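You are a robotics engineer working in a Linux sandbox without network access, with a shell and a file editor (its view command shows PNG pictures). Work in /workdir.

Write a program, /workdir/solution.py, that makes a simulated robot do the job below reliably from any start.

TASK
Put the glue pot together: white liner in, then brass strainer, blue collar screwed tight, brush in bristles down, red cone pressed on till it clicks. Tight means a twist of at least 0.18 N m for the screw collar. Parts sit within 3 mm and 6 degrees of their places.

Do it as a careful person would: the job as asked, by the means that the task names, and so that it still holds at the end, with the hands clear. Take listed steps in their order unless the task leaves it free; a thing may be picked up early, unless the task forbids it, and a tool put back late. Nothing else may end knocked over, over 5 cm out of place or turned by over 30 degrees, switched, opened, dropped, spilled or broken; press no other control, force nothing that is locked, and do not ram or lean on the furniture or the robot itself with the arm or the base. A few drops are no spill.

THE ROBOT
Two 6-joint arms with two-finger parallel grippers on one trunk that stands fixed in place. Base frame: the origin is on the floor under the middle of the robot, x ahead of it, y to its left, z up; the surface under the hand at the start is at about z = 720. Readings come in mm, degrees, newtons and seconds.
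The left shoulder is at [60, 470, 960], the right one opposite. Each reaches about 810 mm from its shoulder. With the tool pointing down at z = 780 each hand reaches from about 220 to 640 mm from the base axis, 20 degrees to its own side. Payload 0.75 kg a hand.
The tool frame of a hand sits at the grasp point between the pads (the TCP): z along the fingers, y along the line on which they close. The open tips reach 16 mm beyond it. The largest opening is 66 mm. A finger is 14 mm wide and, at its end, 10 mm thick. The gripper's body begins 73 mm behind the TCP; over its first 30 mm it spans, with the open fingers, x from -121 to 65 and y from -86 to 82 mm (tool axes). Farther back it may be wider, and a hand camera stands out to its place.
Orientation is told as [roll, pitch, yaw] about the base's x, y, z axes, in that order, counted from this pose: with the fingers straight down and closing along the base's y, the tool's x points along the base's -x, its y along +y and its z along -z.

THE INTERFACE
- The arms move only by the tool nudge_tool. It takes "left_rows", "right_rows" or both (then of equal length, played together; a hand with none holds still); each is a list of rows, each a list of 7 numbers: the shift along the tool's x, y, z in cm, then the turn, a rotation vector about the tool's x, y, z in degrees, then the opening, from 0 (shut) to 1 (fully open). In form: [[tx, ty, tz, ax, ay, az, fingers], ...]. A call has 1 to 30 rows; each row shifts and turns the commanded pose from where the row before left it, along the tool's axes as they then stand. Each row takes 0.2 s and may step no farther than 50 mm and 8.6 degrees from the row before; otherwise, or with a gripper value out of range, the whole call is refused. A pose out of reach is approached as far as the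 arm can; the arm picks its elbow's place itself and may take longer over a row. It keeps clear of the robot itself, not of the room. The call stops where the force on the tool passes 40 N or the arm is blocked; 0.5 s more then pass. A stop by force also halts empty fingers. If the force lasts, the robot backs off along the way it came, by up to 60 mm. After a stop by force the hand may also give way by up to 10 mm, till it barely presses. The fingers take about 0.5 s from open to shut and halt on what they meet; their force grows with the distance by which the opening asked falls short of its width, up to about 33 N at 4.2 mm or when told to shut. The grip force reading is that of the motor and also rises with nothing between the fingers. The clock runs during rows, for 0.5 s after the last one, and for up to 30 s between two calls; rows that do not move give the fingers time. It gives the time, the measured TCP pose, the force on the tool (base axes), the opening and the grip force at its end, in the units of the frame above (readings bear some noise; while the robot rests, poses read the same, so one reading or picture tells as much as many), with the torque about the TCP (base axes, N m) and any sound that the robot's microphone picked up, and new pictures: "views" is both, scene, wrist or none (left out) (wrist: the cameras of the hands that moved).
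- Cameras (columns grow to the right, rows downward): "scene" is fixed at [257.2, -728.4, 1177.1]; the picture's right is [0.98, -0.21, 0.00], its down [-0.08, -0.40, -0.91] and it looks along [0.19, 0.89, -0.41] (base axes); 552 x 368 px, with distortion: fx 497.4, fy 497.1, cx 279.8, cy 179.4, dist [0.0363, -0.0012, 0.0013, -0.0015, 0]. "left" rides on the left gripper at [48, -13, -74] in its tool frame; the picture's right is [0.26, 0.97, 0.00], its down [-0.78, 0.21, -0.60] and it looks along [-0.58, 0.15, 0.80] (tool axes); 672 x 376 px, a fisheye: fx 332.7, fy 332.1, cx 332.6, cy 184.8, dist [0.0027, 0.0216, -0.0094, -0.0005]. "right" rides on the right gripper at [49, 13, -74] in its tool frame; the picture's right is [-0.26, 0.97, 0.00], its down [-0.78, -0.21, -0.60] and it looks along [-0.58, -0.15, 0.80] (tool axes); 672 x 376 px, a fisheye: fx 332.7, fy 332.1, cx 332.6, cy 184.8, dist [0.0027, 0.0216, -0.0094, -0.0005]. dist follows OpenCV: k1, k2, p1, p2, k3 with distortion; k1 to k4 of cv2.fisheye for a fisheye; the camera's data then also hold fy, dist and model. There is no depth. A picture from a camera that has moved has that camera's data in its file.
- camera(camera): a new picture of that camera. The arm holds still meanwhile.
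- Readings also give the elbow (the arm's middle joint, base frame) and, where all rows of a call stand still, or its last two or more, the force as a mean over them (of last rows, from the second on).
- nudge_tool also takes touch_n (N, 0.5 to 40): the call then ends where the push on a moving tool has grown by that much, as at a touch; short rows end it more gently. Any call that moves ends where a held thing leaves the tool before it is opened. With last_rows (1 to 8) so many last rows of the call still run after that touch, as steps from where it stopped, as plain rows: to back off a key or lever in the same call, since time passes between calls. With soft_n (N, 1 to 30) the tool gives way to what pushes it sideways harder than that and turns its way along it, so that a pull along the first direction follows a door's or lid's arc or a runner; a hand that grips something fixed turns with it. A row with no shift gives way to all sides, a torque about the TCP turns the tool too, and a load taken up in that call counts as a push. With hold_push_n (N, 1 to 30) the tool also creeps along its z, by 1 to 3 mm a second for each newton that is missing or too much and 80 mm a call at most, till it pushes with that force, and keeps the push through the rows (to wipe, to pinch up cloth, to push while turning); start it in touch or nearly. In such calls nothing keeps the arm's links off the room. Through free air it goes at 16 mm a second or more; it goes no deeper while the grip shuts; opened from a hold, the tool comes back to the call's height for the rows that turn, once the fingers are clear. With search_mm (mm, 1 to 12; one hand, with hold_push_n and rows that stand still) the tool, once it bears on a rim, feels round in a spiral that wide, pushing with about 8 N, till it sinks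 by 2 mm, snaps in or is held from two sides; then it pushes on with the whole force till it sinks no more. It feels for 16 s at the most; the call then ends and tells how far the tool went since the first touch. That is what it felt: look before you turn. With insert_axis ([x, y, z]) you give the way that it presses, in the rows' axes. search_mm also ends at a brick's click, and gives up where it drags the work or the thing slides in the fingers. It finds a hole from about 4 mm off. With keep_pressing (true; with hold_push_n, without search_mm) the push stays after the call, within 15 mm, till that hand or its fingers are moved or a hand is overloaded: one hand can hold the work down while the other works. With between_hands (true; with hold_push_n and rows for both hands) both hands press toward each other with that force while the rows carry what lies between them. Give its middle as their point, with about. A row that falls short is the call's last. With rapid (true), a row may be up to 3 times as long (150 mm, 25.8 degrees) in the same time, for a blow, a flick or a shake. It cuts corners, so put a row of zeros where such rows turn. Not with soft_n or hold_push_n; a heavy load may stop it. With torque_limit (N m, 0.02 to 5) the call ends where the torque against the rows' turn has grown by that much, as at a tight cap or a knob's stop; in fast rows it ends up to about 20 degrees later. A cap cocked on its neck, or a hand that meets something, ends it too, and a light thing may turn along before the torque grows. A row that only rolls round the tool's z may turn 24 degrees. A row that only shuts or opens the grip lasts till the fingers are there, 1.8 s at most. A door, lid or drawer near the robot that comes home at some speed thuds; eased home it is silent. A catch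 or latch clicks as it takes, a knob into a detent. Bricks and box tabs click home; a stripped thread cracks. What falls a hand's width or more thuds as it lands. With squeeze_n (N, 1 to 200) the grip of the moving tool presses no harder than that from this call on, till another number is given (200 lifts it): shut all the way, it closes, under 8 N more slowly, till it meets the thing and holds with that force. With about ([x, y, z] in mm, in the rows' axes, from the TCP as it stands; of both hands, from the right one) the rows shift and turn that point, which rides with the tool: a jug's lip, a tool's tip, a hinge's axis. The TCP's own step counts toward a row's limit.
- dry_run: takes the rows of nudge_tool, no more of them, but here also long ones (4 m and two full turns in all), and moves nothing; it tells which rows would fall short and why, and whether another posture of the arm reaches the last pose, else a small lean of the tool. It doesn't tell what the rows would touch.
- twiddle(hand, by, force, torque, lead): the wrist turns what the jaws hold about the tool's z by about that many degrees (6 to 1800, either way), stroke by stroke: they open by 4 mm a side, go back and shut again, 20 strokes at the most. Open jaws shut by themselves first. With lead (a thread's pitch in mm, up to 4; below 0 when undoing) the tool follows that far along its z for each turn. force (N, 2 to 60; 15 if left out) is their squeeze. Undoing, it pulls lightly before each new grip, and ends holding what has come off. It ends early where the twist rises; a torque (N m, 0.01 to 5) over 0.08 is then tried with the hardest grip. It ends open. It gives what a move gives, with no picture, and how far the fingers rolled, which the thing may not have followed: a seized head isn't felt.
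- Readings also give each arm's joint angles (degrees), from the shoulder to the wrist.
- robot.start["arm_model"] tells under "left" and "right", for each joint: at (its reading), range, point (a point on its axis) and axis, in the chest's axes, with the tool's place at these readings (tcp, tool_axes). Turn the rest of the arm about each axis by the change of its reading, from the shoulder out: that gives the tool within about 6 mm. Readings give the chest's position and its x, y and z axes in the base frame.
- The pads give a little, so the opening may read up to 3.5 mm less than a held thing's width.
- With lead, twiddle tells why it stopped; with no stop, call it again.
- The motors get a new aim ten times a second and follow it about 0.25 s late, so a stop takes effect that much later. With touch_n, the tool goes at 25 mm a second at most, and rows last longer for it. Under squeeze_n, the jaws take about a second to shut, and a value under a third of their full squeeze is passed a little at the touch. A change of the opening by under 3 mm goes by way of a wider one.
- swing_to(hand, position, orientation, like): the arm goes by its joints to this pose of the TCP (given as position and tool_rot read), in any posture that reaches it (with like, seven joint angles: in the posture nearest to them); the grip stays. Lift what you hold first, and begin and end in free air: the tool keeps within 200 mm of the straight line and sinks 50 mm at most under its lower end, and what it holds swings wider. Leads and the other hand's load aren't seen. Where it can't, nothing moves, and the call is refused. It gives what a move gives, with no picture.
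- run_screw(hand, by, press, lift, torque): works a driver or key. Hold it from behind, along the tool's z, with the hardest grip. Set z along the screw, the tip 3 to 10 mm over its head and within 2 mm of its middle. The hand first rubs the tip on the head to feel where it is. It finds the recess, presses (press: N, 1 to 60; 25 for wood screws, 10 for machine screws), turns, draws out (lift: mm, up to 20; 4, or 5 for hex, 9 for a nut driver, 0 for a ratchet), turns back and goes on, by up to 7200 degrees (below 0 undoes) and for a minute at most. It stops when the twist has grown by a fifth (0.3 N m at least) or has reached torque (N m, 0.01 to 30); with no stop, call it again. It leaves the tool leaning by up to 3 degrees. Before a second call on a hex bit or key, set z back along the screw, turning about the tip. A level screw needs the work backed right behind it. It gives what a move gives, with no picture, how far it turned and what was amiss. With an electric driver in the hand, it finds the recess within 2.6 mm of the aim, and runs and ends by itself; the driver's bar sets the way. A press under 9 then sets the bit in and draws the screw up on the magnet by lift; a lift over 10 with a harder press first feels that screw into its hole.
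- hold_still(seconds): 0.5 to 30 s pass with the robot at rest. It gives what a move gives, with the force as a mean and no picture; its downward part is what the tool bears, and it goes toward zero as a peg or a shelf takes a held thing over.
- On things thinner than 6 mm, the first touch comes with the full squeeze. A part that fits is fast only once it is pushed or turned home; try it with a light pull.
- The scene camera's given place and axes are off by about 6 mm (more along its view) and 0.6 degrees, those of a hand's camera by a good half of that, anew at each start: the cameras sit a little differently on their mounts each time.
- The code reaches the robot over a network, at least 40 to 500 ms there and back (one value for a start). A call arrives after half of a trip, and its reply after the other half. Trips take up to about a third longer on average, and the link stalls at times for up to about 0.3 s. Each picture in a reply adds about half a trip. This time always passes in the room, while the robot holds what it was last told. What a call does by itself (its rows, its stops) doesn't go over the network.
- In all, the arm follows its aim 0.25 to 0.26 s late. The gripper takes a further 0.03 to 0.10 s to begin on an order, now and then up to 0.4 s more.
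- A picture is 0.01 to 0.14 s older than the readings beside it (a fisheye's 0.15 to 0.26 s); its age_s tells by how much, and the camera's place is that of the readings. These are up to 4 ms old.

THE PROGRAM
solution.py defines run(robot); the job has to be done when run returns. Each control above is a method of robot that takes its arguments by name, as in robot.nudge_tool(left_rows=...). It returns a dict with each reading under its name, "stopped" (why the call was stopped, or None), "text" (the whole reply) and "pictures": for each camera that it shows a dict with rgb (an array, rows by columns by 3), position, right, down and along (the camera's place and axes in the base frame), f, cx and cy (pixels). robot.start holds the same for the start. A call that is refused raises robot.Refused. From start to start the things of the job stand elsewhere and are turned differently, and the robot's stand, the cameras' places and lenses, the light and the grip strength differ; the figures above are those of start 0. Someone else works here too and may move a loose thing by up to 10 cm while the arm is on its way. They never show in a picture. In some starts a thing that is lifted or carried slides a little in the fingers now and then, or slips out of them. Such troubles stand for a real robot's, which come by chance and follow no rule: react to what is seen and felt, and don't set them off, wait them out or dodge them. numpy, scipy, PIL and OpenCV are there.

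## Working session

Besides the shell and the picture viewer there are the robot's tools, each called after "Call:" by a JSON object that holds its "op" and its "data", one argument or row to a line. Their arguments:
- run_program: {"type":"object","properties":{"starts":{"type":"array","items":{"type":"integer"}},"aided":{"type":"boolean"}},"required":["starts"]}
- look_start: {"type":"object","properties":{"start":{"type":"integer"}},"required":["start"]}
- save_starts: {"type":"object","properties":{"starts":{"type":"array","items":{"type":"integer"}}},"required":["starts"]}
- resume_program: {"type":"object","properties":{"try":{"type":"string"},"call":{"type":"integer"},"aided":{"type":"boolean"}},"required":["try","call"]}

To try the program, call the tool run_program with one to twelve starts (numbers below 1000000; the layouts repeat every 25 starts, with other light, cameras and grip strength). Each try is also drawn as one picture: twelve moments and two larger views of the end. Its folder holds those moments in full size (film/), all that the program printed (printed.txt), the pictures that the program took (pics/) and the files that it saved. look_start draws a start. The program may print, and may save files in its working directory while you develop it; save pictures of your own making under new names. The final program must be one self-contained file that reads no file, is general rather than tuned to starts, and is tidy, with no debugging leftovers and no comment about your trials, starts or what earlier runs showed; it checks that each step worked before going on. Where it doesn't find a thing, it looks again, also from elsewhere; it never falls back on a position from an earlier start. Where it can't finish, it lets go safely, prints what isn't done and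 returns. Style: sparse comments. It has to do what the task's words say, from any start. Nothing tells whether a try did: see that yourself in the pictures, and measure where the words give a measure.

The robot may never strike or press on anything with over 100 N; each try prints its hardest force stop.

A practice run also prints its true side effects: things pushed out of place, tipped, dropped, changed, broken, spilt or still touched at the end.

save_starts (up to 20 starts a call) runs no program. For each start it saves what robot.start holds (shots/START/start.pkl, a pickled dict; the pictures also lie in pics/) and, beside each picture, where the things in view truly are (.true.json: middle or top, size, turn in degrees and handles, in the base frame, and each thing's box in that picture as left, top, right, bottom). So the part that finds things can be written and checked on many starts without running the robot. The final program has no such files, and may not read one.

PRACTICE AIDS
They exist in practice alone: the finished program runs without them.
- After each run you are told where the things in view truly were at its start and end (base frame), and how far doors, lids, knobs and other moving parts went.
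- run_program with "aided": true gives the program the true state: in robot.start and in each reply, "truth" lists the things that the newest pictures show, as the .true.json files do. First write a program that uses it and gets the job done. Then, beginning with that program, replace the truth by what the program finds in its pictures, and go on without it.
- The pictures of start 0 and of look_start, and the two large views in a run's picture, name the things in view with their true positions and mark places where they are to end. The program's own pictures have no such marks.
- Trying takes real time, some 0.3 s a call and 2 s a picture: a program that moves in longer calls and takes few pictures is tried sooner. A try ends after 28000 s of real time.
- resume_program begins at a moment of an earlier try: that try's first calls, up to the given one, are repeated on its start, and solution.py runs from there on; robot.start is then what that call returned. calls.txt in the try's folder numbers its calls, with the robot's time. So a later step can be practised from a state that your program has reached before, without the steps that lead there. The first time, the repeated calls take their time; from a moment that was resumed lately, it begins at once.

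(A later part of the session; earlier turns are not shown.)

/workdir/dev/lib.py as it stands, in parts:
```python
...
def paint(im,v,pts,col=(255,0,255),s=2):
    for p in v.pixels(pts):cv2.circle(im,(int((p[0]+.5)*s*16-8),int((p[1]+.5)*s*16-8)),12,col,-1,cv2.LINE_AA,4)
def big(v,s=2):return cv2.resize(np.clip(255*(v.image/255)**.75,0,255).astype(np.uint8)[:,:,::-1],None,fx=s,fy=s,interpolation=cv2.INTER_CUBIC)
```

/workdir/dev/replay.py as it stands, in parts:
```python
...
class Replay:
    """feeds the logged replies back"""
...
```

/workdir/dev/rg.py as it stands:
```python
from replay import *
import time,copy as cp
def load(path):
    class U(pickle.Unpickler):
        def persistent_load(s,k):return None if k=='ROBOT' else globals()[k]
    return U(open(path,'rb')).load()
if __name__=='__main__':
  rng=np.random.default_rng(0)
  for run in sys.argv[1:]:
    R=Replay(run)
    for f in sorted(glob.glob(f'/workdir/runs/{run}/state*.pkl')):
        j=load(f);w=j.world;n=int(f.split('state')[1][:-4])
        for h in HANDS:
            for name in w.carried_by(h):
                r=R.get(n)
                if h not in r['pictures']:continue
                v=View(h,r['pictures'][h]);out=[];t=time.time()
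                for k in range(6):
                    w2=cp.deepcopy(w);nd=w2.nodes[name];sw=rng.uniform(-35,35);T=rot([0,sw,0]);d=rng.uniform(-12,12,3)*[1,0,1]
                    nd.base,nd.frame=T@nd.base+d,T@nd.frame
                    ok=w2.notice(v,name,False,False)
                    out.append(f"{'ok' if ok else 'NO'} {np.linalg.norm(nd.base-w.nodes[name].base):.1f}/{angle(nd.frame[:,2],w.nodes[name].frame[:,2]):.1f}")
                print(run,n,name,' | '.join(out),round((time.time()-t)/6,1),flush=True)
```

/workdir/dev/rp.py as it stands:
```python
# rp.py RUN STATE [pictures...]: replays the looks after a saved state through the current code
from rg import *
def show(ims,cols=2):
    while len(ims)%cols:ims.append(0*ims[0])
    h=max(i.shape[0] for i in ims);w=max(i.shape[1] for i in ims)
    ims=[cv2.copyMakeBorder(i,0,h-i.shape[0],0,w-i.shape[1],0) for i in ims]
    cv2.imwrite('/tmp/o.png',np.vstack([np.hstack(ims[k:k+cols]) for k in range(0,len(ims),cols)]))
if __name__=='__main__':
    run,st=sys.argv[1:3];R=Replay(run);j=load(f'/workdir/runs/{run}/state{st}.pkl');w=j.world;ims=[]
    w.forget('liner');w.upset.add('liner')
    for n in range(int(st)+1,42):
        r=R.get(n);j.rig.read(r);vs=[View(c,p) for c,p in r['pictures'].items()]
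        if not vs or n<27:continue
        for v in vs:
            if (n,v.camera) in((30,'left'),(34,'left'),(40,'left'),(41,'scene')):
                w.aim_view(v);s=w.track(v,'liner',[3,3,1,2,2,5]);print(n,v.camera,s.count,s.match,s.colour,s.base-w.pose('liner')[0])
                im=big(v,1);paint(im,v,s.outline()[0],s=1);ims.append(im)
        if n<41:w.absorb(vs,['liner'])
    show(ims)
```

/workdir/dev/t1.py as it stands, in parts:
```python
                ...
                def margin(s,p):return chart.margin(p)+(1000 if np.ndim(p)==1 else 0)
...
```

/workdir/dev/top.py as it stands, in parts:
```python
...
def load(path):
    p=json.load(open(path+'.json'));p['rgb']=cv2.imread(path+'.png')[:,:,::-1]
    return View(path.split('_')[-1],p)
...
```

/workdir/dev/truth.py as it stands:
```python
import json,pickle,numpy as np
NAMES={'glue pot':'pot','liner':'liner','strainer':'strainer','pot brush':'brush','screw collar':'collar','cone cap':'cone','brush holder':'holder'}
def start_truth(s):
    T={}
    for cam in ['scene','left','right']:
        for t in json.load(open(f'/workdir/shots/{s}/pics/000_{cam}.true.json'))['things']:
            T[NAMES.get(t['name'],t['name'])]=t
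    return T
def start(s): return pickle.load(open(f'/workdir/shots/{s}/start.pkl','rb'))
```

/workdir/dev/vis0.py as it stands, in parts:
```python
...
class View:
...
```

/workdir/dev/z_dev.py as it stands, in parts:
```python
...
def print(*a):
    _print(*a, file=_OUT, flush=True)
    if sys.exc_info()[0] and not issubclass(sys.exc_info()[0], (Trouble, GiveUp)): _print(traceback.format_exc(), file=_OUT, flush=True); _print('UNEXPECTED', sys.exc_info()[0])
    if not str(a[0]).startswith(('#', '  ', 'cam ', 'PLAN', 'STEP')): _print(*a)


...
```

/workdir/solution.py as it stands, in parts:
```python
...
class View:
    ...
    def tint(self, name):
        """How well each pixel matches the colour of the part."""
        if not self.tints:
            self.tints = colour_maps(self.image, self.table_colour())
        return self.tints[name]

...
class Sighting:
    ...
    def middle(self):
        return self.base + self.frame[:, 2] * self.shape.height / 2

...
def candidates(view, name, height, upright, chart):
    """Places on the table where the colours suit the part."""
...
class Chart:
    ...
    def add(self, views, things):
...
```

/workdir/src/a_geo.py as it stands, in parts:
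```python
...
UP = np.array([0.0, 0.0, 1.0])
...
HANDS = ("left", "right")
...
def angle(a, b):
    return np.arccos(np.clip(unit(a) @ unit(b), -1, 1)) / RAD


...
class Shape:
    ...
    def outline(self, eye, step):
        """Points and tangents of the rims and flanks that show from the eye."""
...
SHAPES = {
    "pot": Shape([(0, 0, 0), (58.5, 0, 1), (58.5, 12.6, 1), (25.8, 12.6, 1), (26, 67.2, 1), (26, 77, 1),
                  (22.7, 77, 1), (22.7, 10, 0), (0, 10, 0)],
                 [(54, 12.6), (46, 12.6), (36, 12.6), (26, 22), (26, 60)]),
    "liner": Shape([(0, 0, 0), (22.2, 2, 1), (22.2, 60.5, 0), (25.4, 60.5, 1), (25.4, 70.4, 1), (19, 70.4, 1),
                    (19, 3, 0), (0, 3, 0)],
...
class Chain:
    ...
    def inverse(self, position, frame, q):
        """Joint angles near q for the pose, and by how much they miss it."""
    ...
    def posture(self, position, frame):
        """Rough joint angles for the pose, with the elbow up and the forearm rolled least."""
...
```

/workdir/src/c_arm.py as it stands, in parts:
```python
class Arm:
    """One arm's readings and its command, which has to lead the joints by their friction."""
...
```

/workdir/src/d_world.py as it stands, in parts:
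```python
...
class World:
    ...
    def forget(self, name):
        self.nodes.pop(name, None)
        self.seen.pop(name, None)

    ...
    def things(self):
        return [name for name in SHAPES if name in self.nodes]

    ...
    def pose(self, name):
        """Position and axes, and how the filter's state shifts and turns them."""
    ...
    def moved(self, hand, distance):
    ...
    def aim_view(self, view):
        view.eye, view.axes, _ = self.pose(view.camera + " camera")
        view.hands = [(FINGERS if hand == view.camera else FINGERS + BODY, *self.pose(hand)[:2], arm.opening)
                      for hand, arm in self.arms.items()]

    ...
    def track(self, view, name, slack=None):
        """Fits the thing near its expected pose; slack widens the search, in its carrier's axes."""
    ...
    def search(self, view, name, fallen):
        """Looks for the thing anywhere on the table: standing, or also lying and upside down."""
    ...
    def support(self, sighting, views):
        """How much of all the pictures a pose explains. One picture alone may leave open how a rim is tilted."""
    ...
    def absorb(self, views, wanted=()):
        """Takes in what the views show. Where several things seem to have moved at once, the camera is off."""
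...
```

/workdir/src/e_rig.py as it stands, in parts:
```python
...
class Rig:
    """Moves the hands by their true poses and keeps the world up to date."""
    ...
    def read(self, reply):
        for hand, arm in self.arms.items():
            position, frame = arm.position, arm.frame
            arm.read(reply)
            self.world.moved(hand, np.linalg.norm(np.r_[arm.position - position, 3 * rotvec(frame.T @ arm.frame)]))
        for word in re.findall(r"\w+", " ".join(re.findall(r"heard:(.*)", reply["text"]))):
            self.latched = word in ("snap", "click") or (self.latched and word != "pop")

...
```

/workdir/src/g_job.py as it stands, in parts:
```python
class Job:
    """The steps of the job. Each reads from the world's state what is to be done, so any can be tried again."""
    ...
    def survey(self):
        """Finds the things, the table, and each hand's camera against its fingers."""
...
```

View /workdir/runs/041_start132/film.png

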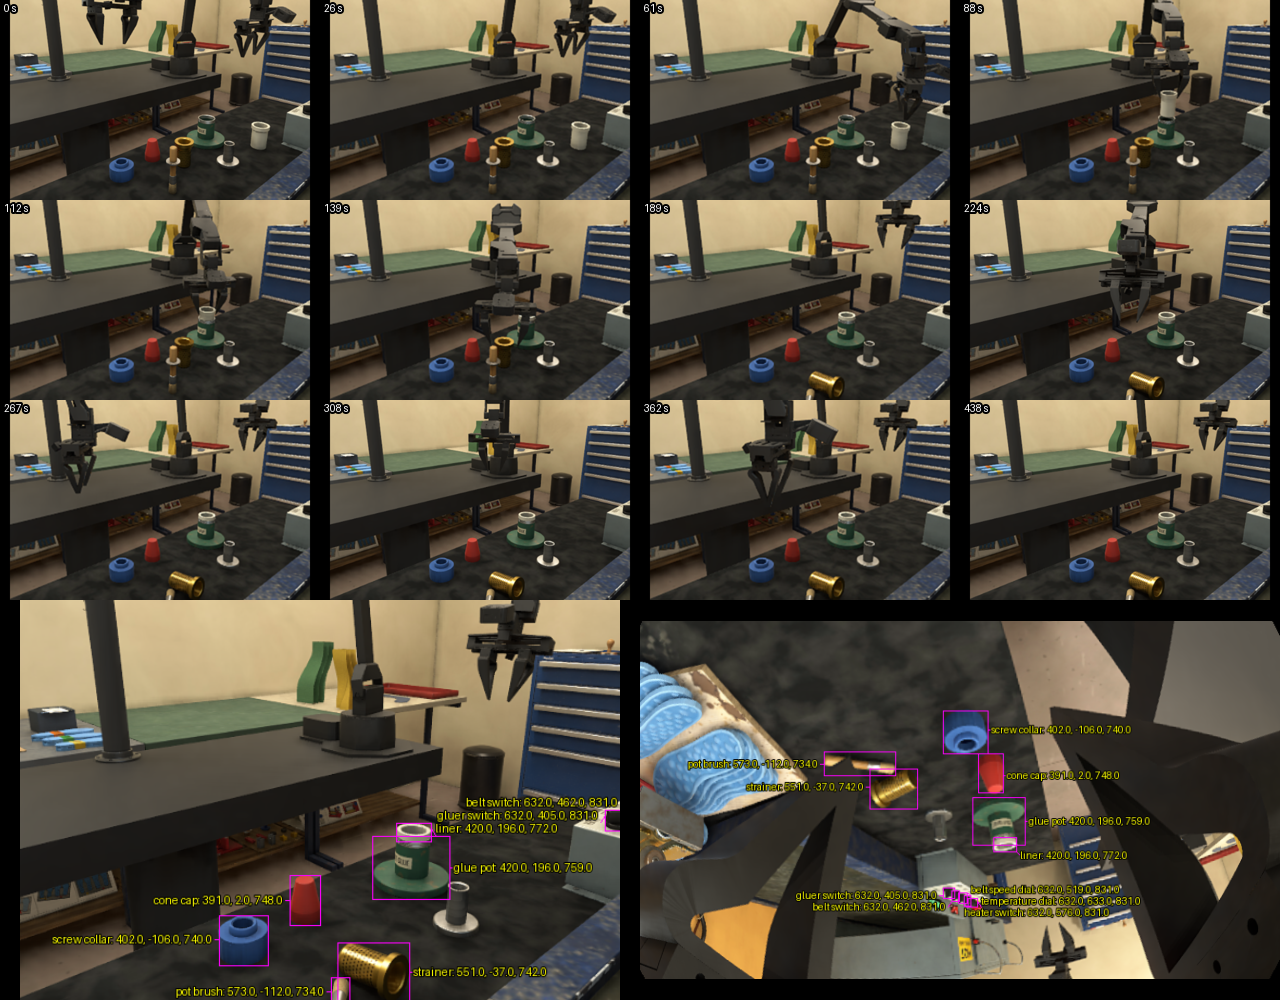

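```bash
cd /workdir; grep -n "" runs/041_start132/debug.txt | sed -n '62,175p' | cut -c1-300
```

```text
62:#32 t108.9 nudge l n15 hold_p=6 p[420.8 187.2 827.5] F[-1.9  2.6  8.5] Tz-0.04 op49.8/27.0 
63:    seating liner [20.   1.7  0.2]
64:#33 t112.0 nudge l n12 hold_p=7 p[420.8 187.3 825.6] F[-2.8  3.2  8.7] Tz-0.05 op49.8/27.1 
65:    seating liner [18.1  1.6  0.2]
66:#34 t116.8 nudge l n12 hold_p=7 search=4 p[420.6 187.7 814.6] F[-1.2  0.9  3.1] Tz-0.05 op49.8/26.9 ['the left tool went since the first touch: [-0.4, 0.2, -11.3]', 'stopped in row 12 (left hand): it sank and bears again, or is held from two sides; the commanded pose is now the measured one']
67:    seating liner [7.1 1.1 0.3]
68:    see #35 l:lin(318,0.70,2.4) l:pot(347,0.80,1.2) l:hol(187,0.87,2.2) r:lin(32,0.84,1.5) r:pot(134,0.86,0.9) r:str(95,0.80,1.1) r:col(139,0.93,0.8) r:bru(73,0.86,2.2) r:con(46,1.00,1.6) r:hol(60,0.79,1.8)
69:        pot*[413.1 196.2 720. ][0. 0.] T[ 6.9 -0.2  0.5]t0y-17 | lin*[413.6 196.  743.5][ 0.3 -0.5] in[ 2.1 -0.1 69.6][ -0.2   0.3 -57.3] pot[ 0.5 -0.3 23.5] T[6.2 0.3 1.3]t2y55
70:    seating liner [6.7 0.9 0.5]
71:#36 t120.8 nudge l n2  p[420.8 187.5 814.7] F[ 1.1 -1.4  0.4] Tz-0.04 op65.9/0.1 
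72:#37 t123.0 nudge l n7  p[421.4 187.4 852.7] F[ 0.6 -0.2 -6. ] Tz-0.03 op65.9/0.0 
73:  STATE 37
74:    see #38 l:pot(282,0.81,1.6) l:lin(234,0.92,1.3) l:str(78,0.92,1.0) l:hol(187,0.91,1.6) r:pot(133,0.89,1.2) r:lin(59,0.94,1.6) r:str(95,0.81,1.5) r:col(139,0.93,1.1) r:bru(74,0.89,1.7) r:con(46,1.00,1.6) r:hol(60,0.76,1.4)
75:        pot*[413.  196.2 720. ][0.1 0. ] T[ 6.9 -0.3  0.5]t0y-17 | lin*[413.2 195.9 736.6][-0.2  0.3] at[ 0.2 -0.3 16.6] T[ 6.9 -0.2  0.2]t0y55
76:    seating liner [-0.2  0.1  0.4]
77:  STATE 38
78:PLAN strainer left grasp (5, None) cost 13 heading -50
79:STEP pick strainer left
80:#39 t131.3 nudge l n21  p[466.8  37.1 834.1] F[-11.4  12.6  -0.5] Tz0.05 op65.9/0.1 
81:    see #40 l:str(277,0.91,1.3) l:col(119,0.93,1.9) l:bru(158,0.90,2.2) l:con(69,0.98,1.8) l:hol(236,0.89,1.5)
82:        pot?[412.8 196.5 719.9][0.1 0. ] T[ 7.2 -0.5  0.6]t0y-17 | lin?[413.  196.2 736.4][-0.2  0.3] at[ 0.2 -0.3 16.6] T[ 7.1 -0.4  0.4]t0y55 | str*[464.7  42.  719.8][-0.   0.1] T[ 6.3 -0.1  0.5]t0y-49
83:#41 t135.4 nudge l n9  p[470.3  33.3 816.1] F[-2.4  2.7  2.4] Tz-0.05 op65.9/0.1 
84:    miss [0.7 0.5 0.1]
85:    see #42 l:str(314,0.93,1.2) l:col(96,0.98,1.2) l:bru(173,0.87,2.0) l:con(75,0.95,1.6) l:hol(253,0.92,1.9)
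86:        pot?[412.7 196.5 719.9][0.1 0. ] T[ 7.3 -0.5  0.6]t0y-17 | lin?[412.9 196.2 736.4][-0.2  0.3] at[ 0.2 -0.3 16.6] T[ 7.2 -0.4  0.4]t0y55 | str*[464.7  42.1 719.8][-0.   0.1] T[ 6.4 -0.1  0.5]t0y-49
87:    miss [0.6 0.2 0. ]
88:#43 t138.9 nudge l n6  p[470.4  32.6 795.3] F[ 2.6 -2.9  3.9] Tz-0.05 op65.9/0.1 
89:    see #44 l:str(376,0.91,1.3) l:col(56,1.00,1.5) l:bru(152,0.82,1.7) l:con(99,0.92,0.6) l:hol(274,0.92,1.6)
90:        pot?[412.7 196.5 719.9][0.1 0. ] T[ 7.3 -0.5  0.6]t0y-17 | lin?[412.9 196.2 736.5][-0.2  0.3] at[ 0.2 -0.3 16.6] T[ 7.3 -0.4  0.3]t0y55 | str*[464.6  42.  719.9][-0.   0.1] T[ 6.4 -0.1  0.4]t0y-49
91:    miss [0.2 2.5 0.2]
92:    miss [0.2 2.5 0.2]
93:#45 t142.1 nudge l n2  p[470.   32.9 794.2] F[-4.9  5.7  4.1] Tz-0.03 op48.5/27.3 
94:#46 t144.0 nudge l n6  p[468.7  33.2 815.9] F[-0.9  0.5 -5.5] Tz0.0 op48.5/26.9 
95:    see #47 l:str(379,0.87,0.4) l:col(110,0.99,1.3) l:bru(165,0.83,2.0) l:con(76,0.97,1.1) l:hol(251,0.92,2.0)
96:        pot?[412.6 196.5 719.9][0.1 0. ] T[ 7.3 -0.5  0.6]t0y-17 | lin?[412.8 196.1 736.4][-0.2  0.3] at[ 0.2 -0.3 16.6] T[ 7.3 -0.4  0.4]t0y55 | str*[463.2  42.4 742.3][0.3 0.2] in[ 9.  -0.1 71.2][ -5.2   0.2 -57.1] T[ 6.6 -0.5 -0. ]t0y-49
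97:  STATE 47
98:STEP insert strainer left
99:#48 t148.4 nudge l n30  p[468.7  32.5 920. ] F[  9.2 -10.    2.8] Tz-0.03 op0.1/21.7 ['stopped in row 9 (left hand): the held thing left the tool; the commanded pose is now the measured one']
100:With the strainer: stopped in row 9 (left hand): the held thing left the tool; the commanded pose is now the measured one.
101:#49 t154.5 nudge l n25  p[467.8  33.1 915.4] F[-1.9  2.6 -2.4] Tz0.0 op65.8/0.0 
102:STEP find strainer
103:    see #50 s:str(100,0.92,0.6) l:str(146,0.76,1.2) l:col(200,0.88,1.3) l:hol(164,0.88,0.5) r:pot(134,0.90,0.6) r:lin(59,0.84,1.0) r:str(74,0.79,1.2) r:col(139,0.93,0.9) r:con(46,1.00,1.6) r:hol(72,0.86,1.2) s:pot(163,0.91,1.2) s:lin(71,0.97,1.1) s:str(99,0.91,0.5) s:col(127,0.95,2.1) s:con(48,1
104:        pot*[412.8 196.5 720.2][0.1 0. ] T[ 7.1 -0.5  0.3]t0y-17 | lin*[413.  196.3 736.8][-0.1  0.3] at[ 0.2 -0.2 16.6] T[ 7.  -0.5  0. ]t0y55 | str*[510.9 -40.2 737.4][56.6  6. ] T[ 5.8 -0.5  0.8]t84y-90
105:With the strainer: no hand has a way to move the strainer.
106:#51 t188.6 nudge l n30  p[381.5 491.7 998. ] F[7.9 1.8 2. ] Tz-0.09 op65.8/0.1 
107:#52 t190.4 nudge l n5  p[367.7 499.5 994.4] F[8.5 2.9 1.8] Tz-0.04 op65.8/0.1 
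108:#53 t196.6 nudge r n27  p[ 455.5 -133.7  966.1] F[-10.3  -8.7  -2.9] Tz0.01 op66.0/0.1 
109:    see #54 r:str(113,0.78,1.3) r:col(38,1.00,1.4) r:con(76,0.99,1.4)
110:        pot?[413.  196.8 720.2][0.1 0. ] T[ 7.  -0.8  0.3]t0y-17 | lin?[413.2 196.5 736.8][-0.1  0.3] at[ 0.2 -0.2 16.6] T[ 6.9 -0.7  0. ]t0y55
111:PLAN brush left grasp (40, None) cost 55 heading -50
112:STEP pick brush left
113:#55 t211.9 nudge r n27  p[ 363.5 -370.8  987.3] F[7.9 0.3 2.1] Tz0.12 op66.0/0.1 
114:#56 t218.6 nudge l n29  p[490.  -41.2 896.9] F[-7.9 10.3  0.1] Tz0.0 op35.5/0.0 
115:    see #57 l:str(76,1.00,0.8)
116:        pot?[412.9 196.7 720.2][0.1 0. ] T[ 7.1 -0.7  0.3]t0y-17 | lin?[413.1 196.5 736.8][-0.1  0.3] at[ 0.2 -0.2 16.6] T[ 7.  -0.7 -0. ]t0y55 | bru?[527.9 -59.6 719.9][-0.   0.1] T[ 45.1 -52.5 -42.7]t85y-159
117:    see #58 l:str(75,0.99,0.6) r:pot(134,0.87,0.5) r:lin(59,0.84,1.0) r:str(75,0.77,1.1) r:col(137,0.90,0.9) r:con(46,1.00,1.2) r:hol(72,0.79,1.5) s:pot(163,0.92,1.6) s:lin(71,0.99,1.0) s:str(100,0.91,0.5) s:col(127,0.95,1.6) s:con(47,1.00,0.7) s:hol(95,0.91,1.3)
118:        pot*[412.9 196.9 720.2][0. 0.] T[ 7.  -0.9  0.3]t0y-17 | lin*[413.1 196.7 736.8][-0.1  0.2] at[ 0.2 -0.2 16.6] T[ 6.9 -0.8  0. ]t0y55 | bru?[528.  -59.6 719.9][-0.   0.1] T[ 45.  -52.5 -42.6]t85y-159
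119:With the strainer: the brush does not show.
120:STEP find brush
121:    see #59 l:str(74,0.99,0.5) r:pot(134,0.88,0.7) r:lin(59,0.81,0.8) r:str(81,0.72,1.1) r:col(137,0.90,1.0) r:con(46,1.00,1.2) r:hol(72,0.77,1.1) s:pot(163,0.92,1.5) s:lin(71,0.99,1.1) s:str(114,0.86,0.5) s:col(127,0.95,1.3) s:con(47,1.00,0.7) s:hol(95,0.91,1.2)
122:        pot*[412.9 196.9 720.2][0. 0.] T[ 7.1 -1.   0.3]t0y-17 | lin*[413.1 196.8 736.9][-0.1  0.2] at[ 0.2 -0.2 16.6] T[ 6.9 -0.9 -0.1]t0y55
123:#60 t244.3 nudge l n29  p[369.1 497.3 984.8] F[8.2 1.7 0.3] Tz0.03 op35.5/0.0 
124:#61 t251.0 nudge r n29  p[ 474.  -132.2  956.7] F[-7.8 -6.  -1.6] Tz0.0 op66.0/0.0 
125:    see #62 r:pot(49,0.96,1.9) r:str(136,0.84,1.2) r:con(59,0.99,1.2) s:pot(163,0.91,1.4) s:lin(71,0.99,1.1) s:str(114,0.86,0.3) s:col(127,0.96,1.2) s:con(47,1.00,0.6) s:hol(95,0.92,0.8)
126:        pot*[413.  197.1 720.2][0. 0.] T[ 7.  -1.2  0.3]t0y-17 | lin*[413.2 197.  736.9][-0.1  0.2] at[ 0.2 -0.1 16.6] T[ 6.9 -1.1 -0.1]t0y55
127:#63 t266.8 nudge r n20  p[ 316.1 -148.4  949. ] F[ 6.3  7.4 -0.2] Tz-0.01 op66.0/0.1 
128:    see #64 r:pot(106,0.83,1.7) r:lin(51,0.99,1.2) r:str(107,0.84,0.7) r:col(196,0.92,1.7) r:con(74,1.00,1.2) r:hol(97,0.89,1.6) s:pot(163,0.91,1.3) s:lin(71,0.99,1.1) s:str(114,0.86,0.5) s:col(127,0.95,1.2) s:con(48,1.00,0.9) s:hol(95,0.93,0.8)
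129:        pot*[413.  197.4 720.3][0. 0.] T[ 7.  -1.4  0.2]t0y-17 | lin*[413.2 197.3 736.9][-0.1  0.2] at[ 0.2 -0.1 16.6] T[ 6.8 -1.4 -0.1]t0y55
130:#65 t287.7 nudge r n23  p[ 364.1 -368.9  990.4] F[7.4 0.5 0.8] Tz-0.01 op66.0/0.0 
131:#66 t294.1 nudge l n28  p[473.3 121.6 958.3] F[-11.5  10.2  -3.3] Tz0.0 op35.5/0.0 
132:    see #67 l:col(157,0.90,1.4) l:con(57,0.98,1.0) l:hol(154,0.92,0.4) s:pot(163,0.91,1.3) s:lin(71,0.99,1.1) s:str(114,0.86,0.3) s:col(127,0.95,1.3) s:con(47,1.00,0.6) s:hol(95,0.91,1.0)
133:        pot*[413.  197.4 720.3][0.  0.1] T[ 7.  -1.5  0.2]t0y-17 | lin*[413.2 197.3 736.9][-0.1  0.1] at[ 0.2 -0.1 16.6] T[ 6.9 -1.4 -0.1]t0y55
134:#68 t307.4 nudge l n20  p[316.4 142.4 949.1] F[ 6.8 -8.4  1.4] Tz0.02 op35.5/0.0 
135:    see #69 l:pot(291,0.78,1.5) l:lin(139,0.97,0.8) l:str(100,0.86,1.5) l:con(35,1.00,1.1) s:pot(163,0.91,1.4) s:lin(71,0.99,1.1) s:str(114,0.87,0.2) s:col(127,0.95,1.2) s:con(47,1.00,0.7) s:hol(95,0.90,1.0)
136:        pot*[412.9 197.4 720.5][0.  0.1] T[ 7.1 -1.4  0. ]t0y-17 | lin*[413.1 197.3 737. ][-0.1  0.2] at[ 0.2 -0.1 16.6] T[ 7.  -1.4 -0.2]t0y55
137:#70 t325.8 nudge l n30  p[367.7 501.  984.5] F[8.9 2.7 1.1] Tz0.01 op35.5/0.1 
138:#71 t330.0 nudge r n17  p[ 462.4 -275.   952.2] F[-6.3 -3.6 -0.2] Tz0.06 op66.0/0.0 
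139:    see #72 r:bru(56,0.91,2.1) r:col(124,0.90,1.2) r:bru(56,0.90,1.3) r:con(62,1.00,0.7) s:pot(163,0.91,1.3) s:lin(71,0.99,1.1) s:str(114,0.87,0.3) s:col(127,0.96,1.1) s:con(47,1.00,0.6) s:hol(95,0.91,0.8)
140:        pot*[412.9 197.4 720.6][0.  0.1] T[ 7.1 -1.5 -0.1]t0y-17 | lin*[413.1 197.3 737.2][-0.1  0.2] at[ 0.2 -0.1 16.6] T[ 6.9 -1.4 -0.4]t0y55 | bru*[530.2 -66.7 729.5][ 37.8 -42.9] T[ 5.4 -2.8  1.7]t85y-159
141:With the strainer: no hand has a way to move the brush.
142:#73 t345.6 nudge r n9  p[ 430.7 -140.9  960.6] F[-7.7 -8.6 -2.4] Tz0.03 op66.0/0.1 
143:    see #74 STRAY6.1 r:str(131,0.83,2.3) STRAY1.6 r:bru(76,0.89,1.6) r:str(130,0.83,0.7) r:col(127,0.92,1.9) r:bru(76,0.90,0.8) r:con(76,0.99,1.0)
144:        pot?[412.9 197.4 720.5][0.  0.1] T[ 7.1 -1.4 -0. ]t0y-17 | lin?[413.1 197.3 737.1][-0.1  0.2] at[ 0.2 -0.1 16.6] T[ 7.  -1.4 -0.3]t0y55
145:With the strainer: no hand has a way to move the brush.
146:#75 t362.0 nudge r n15  p[ 499.9 -133.7  961.3] F[-14.1 -10.5  -3.6] Tz-0.01 op66.0/0.1 
147:    see #76 STRAY5.4 r:str(123,0.85,2.6) STRAY1.6 r:bru(88,0.93,1.6) r:pot(85,0.90,1.4) r:str(122,0.84,1.0) r:bru(88,0.93,1.1) r:con(28,1.00,0.8)
148:        pot*[412.9 197.4 720.5][0.  0.1] T[ 7.1 -1.4 -0. ]t0y-17 | lin?[413.1 197.3 737.1][-0.1  0.2] at[ 0.2 -0.1 16.6] T[ 6.9 -1.4 -0.3]t0y55
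149:With the strainer: no hand has a way to move the brush.
150:#77 t377.8 nudge r n7  p[450.1 -95.3 962.2] F[13.  11.4  2.9] Tz0.0 op66.0/0.1 
151:    see #78 STRAY5.7 r:str(139,0.82,2.8) STRAY0.9 r:bru(76,0.90,0.9) r:str(139,0.79,0.9) r:bru(76,0.90,0.9) r:con(80,0.98,0.8) r:hol(65,0.81,2.3)
152:        pot?[412.9 197.6 720.5][0.  0.1] T[ 7.1 -1.6  0. ]t0y-17 | lin?[413.2 197.5 737. ][-0.1  0.1] at[ 0.2 -0.1 16.6] T[ 6.9 -1.6 -0.2]t0y55
153:With the strainer: no hand has a way to move the brush.
154:#79 t394.9 nudge r n11  p[ 455.8 -159.7  960.8] F[10.3  9.   1.2] Tz0.01 op66.0/0.0 
155:    see #80 STRAY2.7 r:str(133,0.81,2.7) STRAY1.1 r:bru(80,0.89,1.1) r:str(133,0.79,1.5) r:col(81,0.91,1.8) r:bru(80,0.89,0.7) r:con(75,0.99,0.8)
156:        pot?[413.  197.6 720.6][0.  0.1] T[ 7.  -1.7 -0.1]t0y-17 | lin?[413.2 197.5 737.1][-0.1  0.2] at[ 0.2 -0.1 16.6] T[ 6.9 -1.6 -0.3]t0y55
157:With the strainer: no hand has a way to move the brush.
158:#81 t411.9 nudge r n19  p[ 496.  -103.1  962.9] F[-12.5 -11.   -3.6] Tz0.0 op66.0/0.1 
159:    see #82 STRAY5.1 r:str(142,0.79,1.4) STRAY1.2 r:bru(88,0.92,1.2) r:pot(92,0.89,1.8) r:str(141,0.79,0.9) r:bru(88,0.91,0.8)
160:        pot*[413.  197.6 720.7][0.  0.1] T[ 7.  -1.6 -0.2]t0y-17 | lin?[413.2 197.5 737.2][-0.1  0.2] at[ 0.2 -0.1 16.6] T[ 6.9 -1.6 -0.4]t0y55
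161:With the strainer: no hand has a way to move the brush.
162:Giving up: the strainer does not get into its place.
163:#83 t435.4 nudge r n30  p[ 401.2 -342.5 1001.1] F[8.6 1.7 1.9] Tz0.13 op66.0/0.0 
164:#84 t438.3 nudge r n11  p[ 357.2 -370.4  985.5] F[7.8 1.  1.2] Tz0.12 op66.0/0.0 
165:Not done: strainer, collar, brush, cone.
166:real 438 cpu 204 calls 84
```

```bash
cd /workdir/dev; cat lib.py | head -30; cat top.py | head -20; cat ../runs/040_start124/pics/021_left.json; cat > cl.py <<'E'
# feeds the pictures of a clean run into the world that a logged run of the same start has surveyed
from rp import *
import json
class Feed(Replay):
    def nudge_tool(s,**k):
        s.n+=1;return s.get(s.n)
def surveyed(run):
    j=Job(Feed(run));j.survey();return j
def picture(run,tag):
    p=json.load(open(f'/workdir/runs/{run}/pics/{tag}.json'));p['rgb']=cv2.imread(f'/workdir/runs/{run}/pics/{tag}.png')[:,:,::-1];return p
def place(j,start,hand,p):
    arm=j.rig.arms[hand];v0=View(hand,start['pictures'][hand]);a0=Arm(hand,start);v=View(hand,p)
    base,fr=(v0.eye-a0.position)@a0.frame,a0.frame.T@v0.axes
    F=v.axes@fr.T;P=v.eye-F@base
    j.world.moved(hand,np.linalg.norm(P-arm.position))
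    arm.position,arm.frame=P,F;arm.q=arm.chain.inverse(P,F,arm.chain.posture(P,F))[0]
    return v
E
cat > t5.py <<'E'
from cl import *
j=surveyed('041_start124');w=j.world;st=j.rig.robot.start
print({n:w.pose(n)[0].round() for n in w.things()})
v=place(j,st,'left',picture('040_start124','021_left'));w.aim_view(v)
c=candidates(v,'liner',w.pose('table')[0][2],True,w.chart);print(c)
ims=[]
for s in w.search(v,'liner',False):
    print(s.base.round(),s.count,s.match,s.colour)
    im=big(v,1);paint(im,v,s.outline()[0],s=1);ims.append(im)
ims.append(np.dstack([(v.tint('liner')*255).astype(np.uint8)]*3))
sv=View('scene',picture('040_start124','022_scene'));w.aim_view(sv)
print(candidates(sv,'liner',w.pose('table')[0][2],True,w.chart))
for s in w.search(sv,'liner',False):
    print(s.base.round(),s.count,s.match,s.colour)
    im=big(sv,1);paint(im,sv,s.outline()[0],s=1);ims.append(im)
ims.append(np.dstack([(sv.tint('liner')*255).astype(np.uint8)]*3))
m=w.chart.margins[0];ims.append(cv2.resize(np.dstack([np.clip(128+m*2,0,255).astype(np.uint8)]*3),None,fx=2,fy=2))
show(ims)
E
OMP_NUM_THREADS=1 python t5.py
```

```text
import sys,glob,pickle,types
src=''.join(open(f).read() for f in sorted(glob.glob('/workdir/src/[a-y]_*.py')))
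exec(compile(src,'core','exec'))
from truth import *
np.set_printoptions(suppress=True,precision=2,linewidth=200)
def paint(im,v,pts,col=(255,0,255),s=2):
    for p in v.pixels(pts):cv2.circle(im,(int((p[0]+.5)*s*16-8),int((p[1]+.5)*s*16-8)),12,col,-1,cv2.LINE_AA,4)
def big(v,s=2):return cv2.resize(np.clip(255*(v.image/255)**.75,0,255).astype(np.uint8)[:,:,::-1],None,fx=s,fy=s,interpolation=cv2.INTER_CUBIC)
from lib import *
import json
def load(path):
    p=json.load(open(path+'.json'));p['rgb']=cv2.imread(path+'.png')[:,:,::-1]
    return View(path.split('_')[-1],p)
def ortho(v,z=720,x=(200,850),y=(-600,650),s=1.5):
    X,Y=np.meshgrid(np.arange(x[1],x[0],-s),np.arange(y[1],y[0],-s),indexing='ij')
    px=v.pixels(np.stack([X,Y,0*X+z],-1));im=v.sample(v.image,px)*v.inside(px)[...,None]
    im=np.clip(255*(im/255)**.7,0,255).astype(np.uint8)[:,:,::-1].copy()
    for gx in range(x[0],x[1],50):cv2.line(im,(0,int((x[1]-gx)/s)),(12,int((x[1]-gx)/s)),(0,255,255));cv2.putText(im,str(gx),(14,int((x[1]-gx)/s)+4),0,.35,(0,255,255))
    for gy in range(y[0],y[1],100):cv2.line(im,(int((y[1]-gy)/s),0),(int((y[1]-gy)/s),12),(0,255,255));cv2.putText(im,str(gy),(int((y[1]-gy)/s)-10,24),0,.35,(0,255,255))
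    return im
if __name__=='__main__':
    ims=[ortho(load(p)) for p in sys.argv[1:]]
    if len(ims)%2: ims.append(0*ims[0])
    cv2.imwrite('/tmp/o.png',np.vstack([np.hstack(ims[i:i+2]) for i in range(0,len(ims),2)]))
{"position": [521.4, 270.6, 869.7], "right": [0.9833, -0.1467, -0.1075], "down": [0.0462, -0.3701, 0.9279], "along": [-0.1758, -0.9174, -0.3571], "f": 332.7, "cx": 332.6, "cy": 184.8, "fy": 332.1, "dist": [0.0027, 0.0216, -0.0094, -0.0005], "model": "fisheye", "age_s": 0.22}{'pot': array([460., -72., 718.]), 'liner': array([489., 155., 718.]), 'strainer': array([512.,  51., 718.]), 'collar': array([420.,  54., 718.]), 'brush': array([585., 113., 718.]), 'cone': array([ 428., -180.,  718.]), 'holder': array([587., -60., 718.])}
[array([355.  ,  -5.  , 717.94]), array([335.  , -40.  , 717.94]), array([ 655.  , -700.  ,  717.94])]
[353.  -1. 716.] 127 0.2002964901730398 0.9733732342720032
[337. -23. 720.] 143 0.16310145024233766 0.9279791116714478
[ 661. -695.  723.] 59 0.3126096046130084 0.9954550862312317
[array([660.  , 150.  , 717.94]), array([665.  , 105.  , 717.94]), array([745.  , 110.  , 717.94])]
[653. 142. 718.] 91 0.43196611011462743 0.936103343963623
[656. 119. 715.] 87 0.46376951379022147 0.9460424184799194
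[762. 118. 717.] 84 0.45823307762032334 0.9091551899909973
```

View /tmp/o.png

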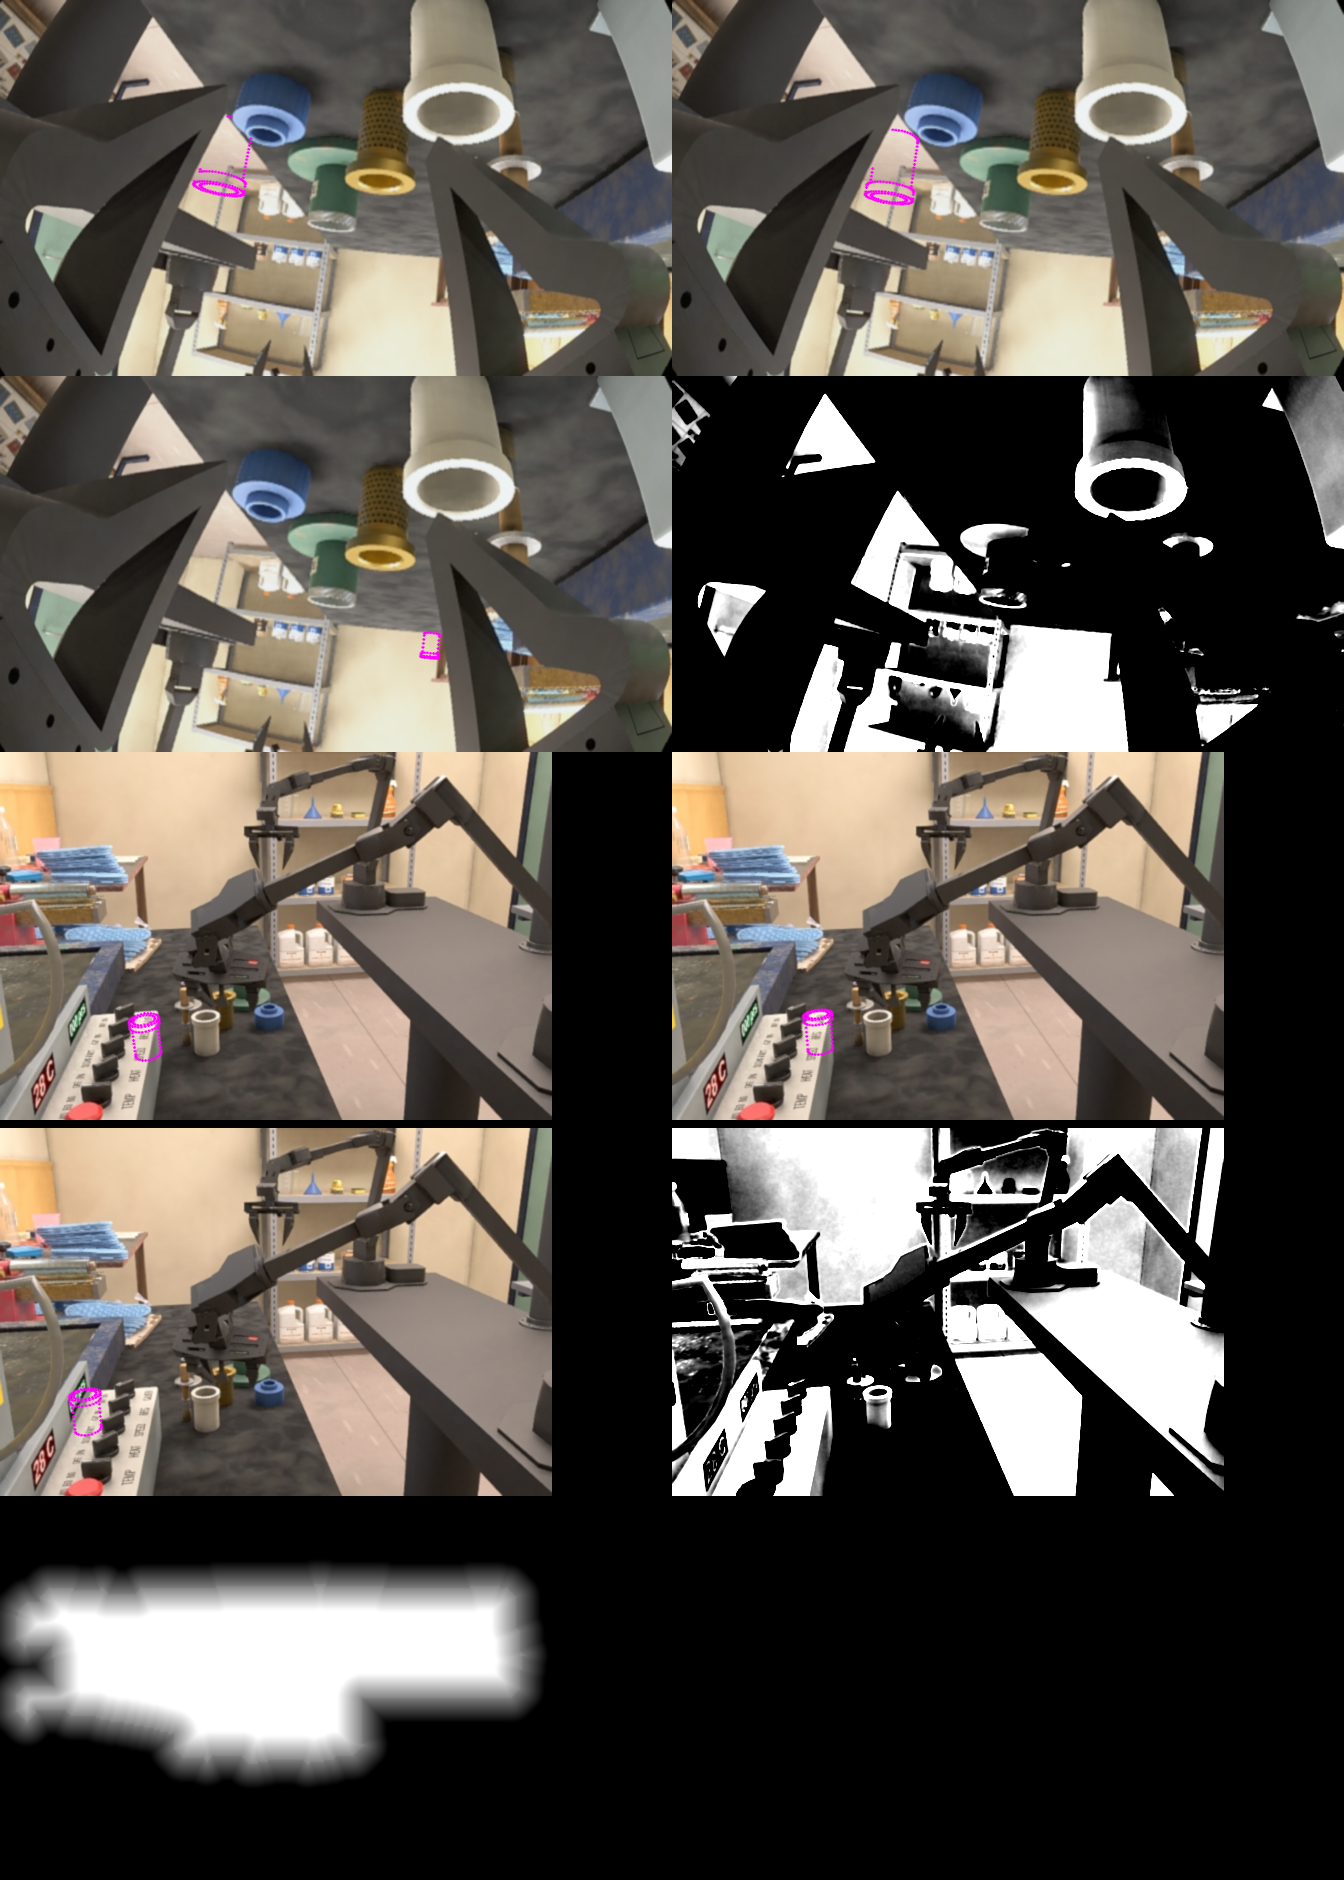

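```bash
cd /workdir/dev; cat > t6.py <<'E'
from cl import *
j=surveyed('041_start124');w=j.world;st=j.rig.robot.start
run='040_start124'
vs=[place(j,st,h,picture(run,'023_'+h)) for h in HANDS]+[View('scene',picture(run,'023_scene'))]
w.forget('liner');w.upset.add('liner')
ims=[];al=[]
for v in vs:
    w.aim_view(v)
    for s in w.search(v,'liner',True): al.append(s)
for s in sorted(al,key=lambda s:-w.support(s,vs))[:6]:
    print(s.view.camera,s.base.round(),round(angle(s.frame[:,2],UP)),s.count,round(s.match,2),round(s.colour,2),round(w.support(s,vs),1),w.chart.margin(s.middle()))
    im=big(s.view,1);paint(im,s.view,s.outline()[0],s=1);ims.append(im)
w.absorb(vs,['liner']);print(w.pose('liner')[:2] if 'liner' in w.nodes else None)
show(ims)
E
OMP_NUM_THREADS=1 python t6.py
```

```text
left [379.  85. 738.] 90 187 0.69 0.51 35.4 [8.63]
scene [ 720. -362.  742.] 83 56 0.75 0.58 17.2 [-7.56]
scene [ 690. -358.  740.] 90 60 0.72 0.51 16.8 [-10.1]
scene [709.  80. 740.] 88 86 0.66 0.71 13.7 [79.13]
scene [709.  76. 738.] 88 86 0.65 0.7 13.2 [82.74]
scene [ 735. -296.  744.] 89 50 0.68 0.49 9.2 [-9.57]
(array([380.99,  85.66, 740.46]), array([[-0.01, -0.81, -0.59],
       [ 0.01, -0.59,  0.81],
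       [-1.  ,  0.  ,  0.01]]))
```

View /tmp/o.png

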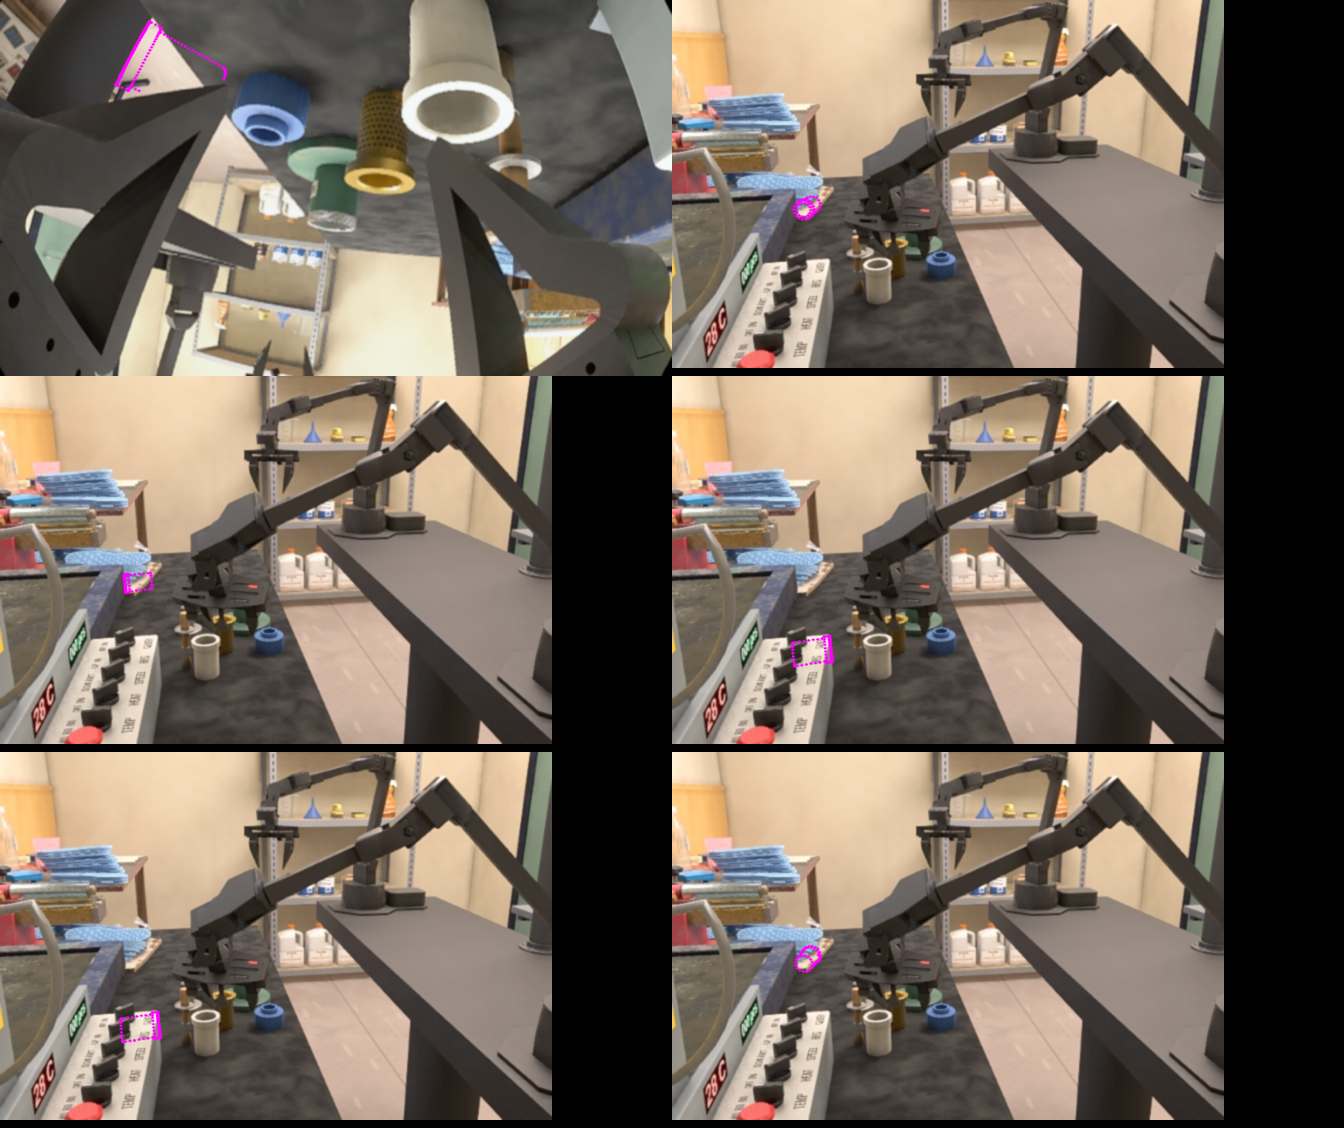

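```bash
cd /workdir/dev; cat > cb0.py <<'E'
# collects views with the places of the standing things, for testing the candidate search
from cl import *
import re,os
os.makedirs('/tmp/cb',exist_ok=True)
for run in sys.argv[1:]:
    try:
        R=Replay(run);sts=sorted(int(f.split('state')[1][:-4]) for f in glob.glob(f'/workdir/runs/{run}/state*.pkl'))
        j=load(f'/workdir/runs/{run}/state{sts[0]}.pkl');chart=j.world.chart
    except Exception as e: print(run,e);continue
    rig=Rig(R);w=rig.world;out=[]
    for n in range(0,sts[0]-3):
        r=R.get(n)
        if n:rig.read(r)
        vs=[View(c,p) for c,p in r['pictures'].items()]
        if not vs:continue
        w.absorb(vs,SHAPES if n<14 else ['liner'])
        for v in vs:
            w.aim_view(v);vis={}
            for name in w.things():
                s=w.track(v,name)
                if s.count>=40 and s.match>0.7:vis[name]=s.base
            v.slopes=None;v.tints={};v.image=v.image.astype(np.float16)
            out.append((n,v.__dict__|{'hands':[(len(a),b,c,d) for a,b,c,d in v.hands]},vis,w.pose('table')[0][2]))
    pickle.dump((chart.margins,out),open(f'/tmp/cb/{run}.pkl','wb'));print(run,len(out),flush=True)
E
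ls ../runs | grep -E "^03[3-9]|^041" | wc -l; df -h /tmp | tail -1
R=$(ls ../runs | grep -E "^03[89]|^041"); A=$(echo "$R" | sed -n '1~2p'); B=$(echo "$R" | sed -n '2~2p'); (OMP_NUM_THREADS=1 python cb0.py $A > /tmp/a.txt 2>&1 &  OMP_NUM_THREADS=1 python cb0.py $B > /tmp/b.txt 2>&1; wait); cat /tmp/a.txt /tmp/b.txt | tr '\n' ' '
```

```text
56
/dev/vda        252G   12G   70G  15% /
038_start100 11 038_start102 11 038_start104 11 038_start106 11 038_start108 11 038_start110 11 039_start107 12 039_start113 11 039_start115 11 039_start117 11 039_start119 11 039_start121 11 041_start124 11 041_start132 11 038_start101 11 038_start103 11 038_start105 11 038_start107 list index out of range 038_start109 11 038_start111 11 039_start112 11 039_start114 11 039_start116 11 039_start118 11 039_start120 11 039_start122 11 041_start126 11 
```

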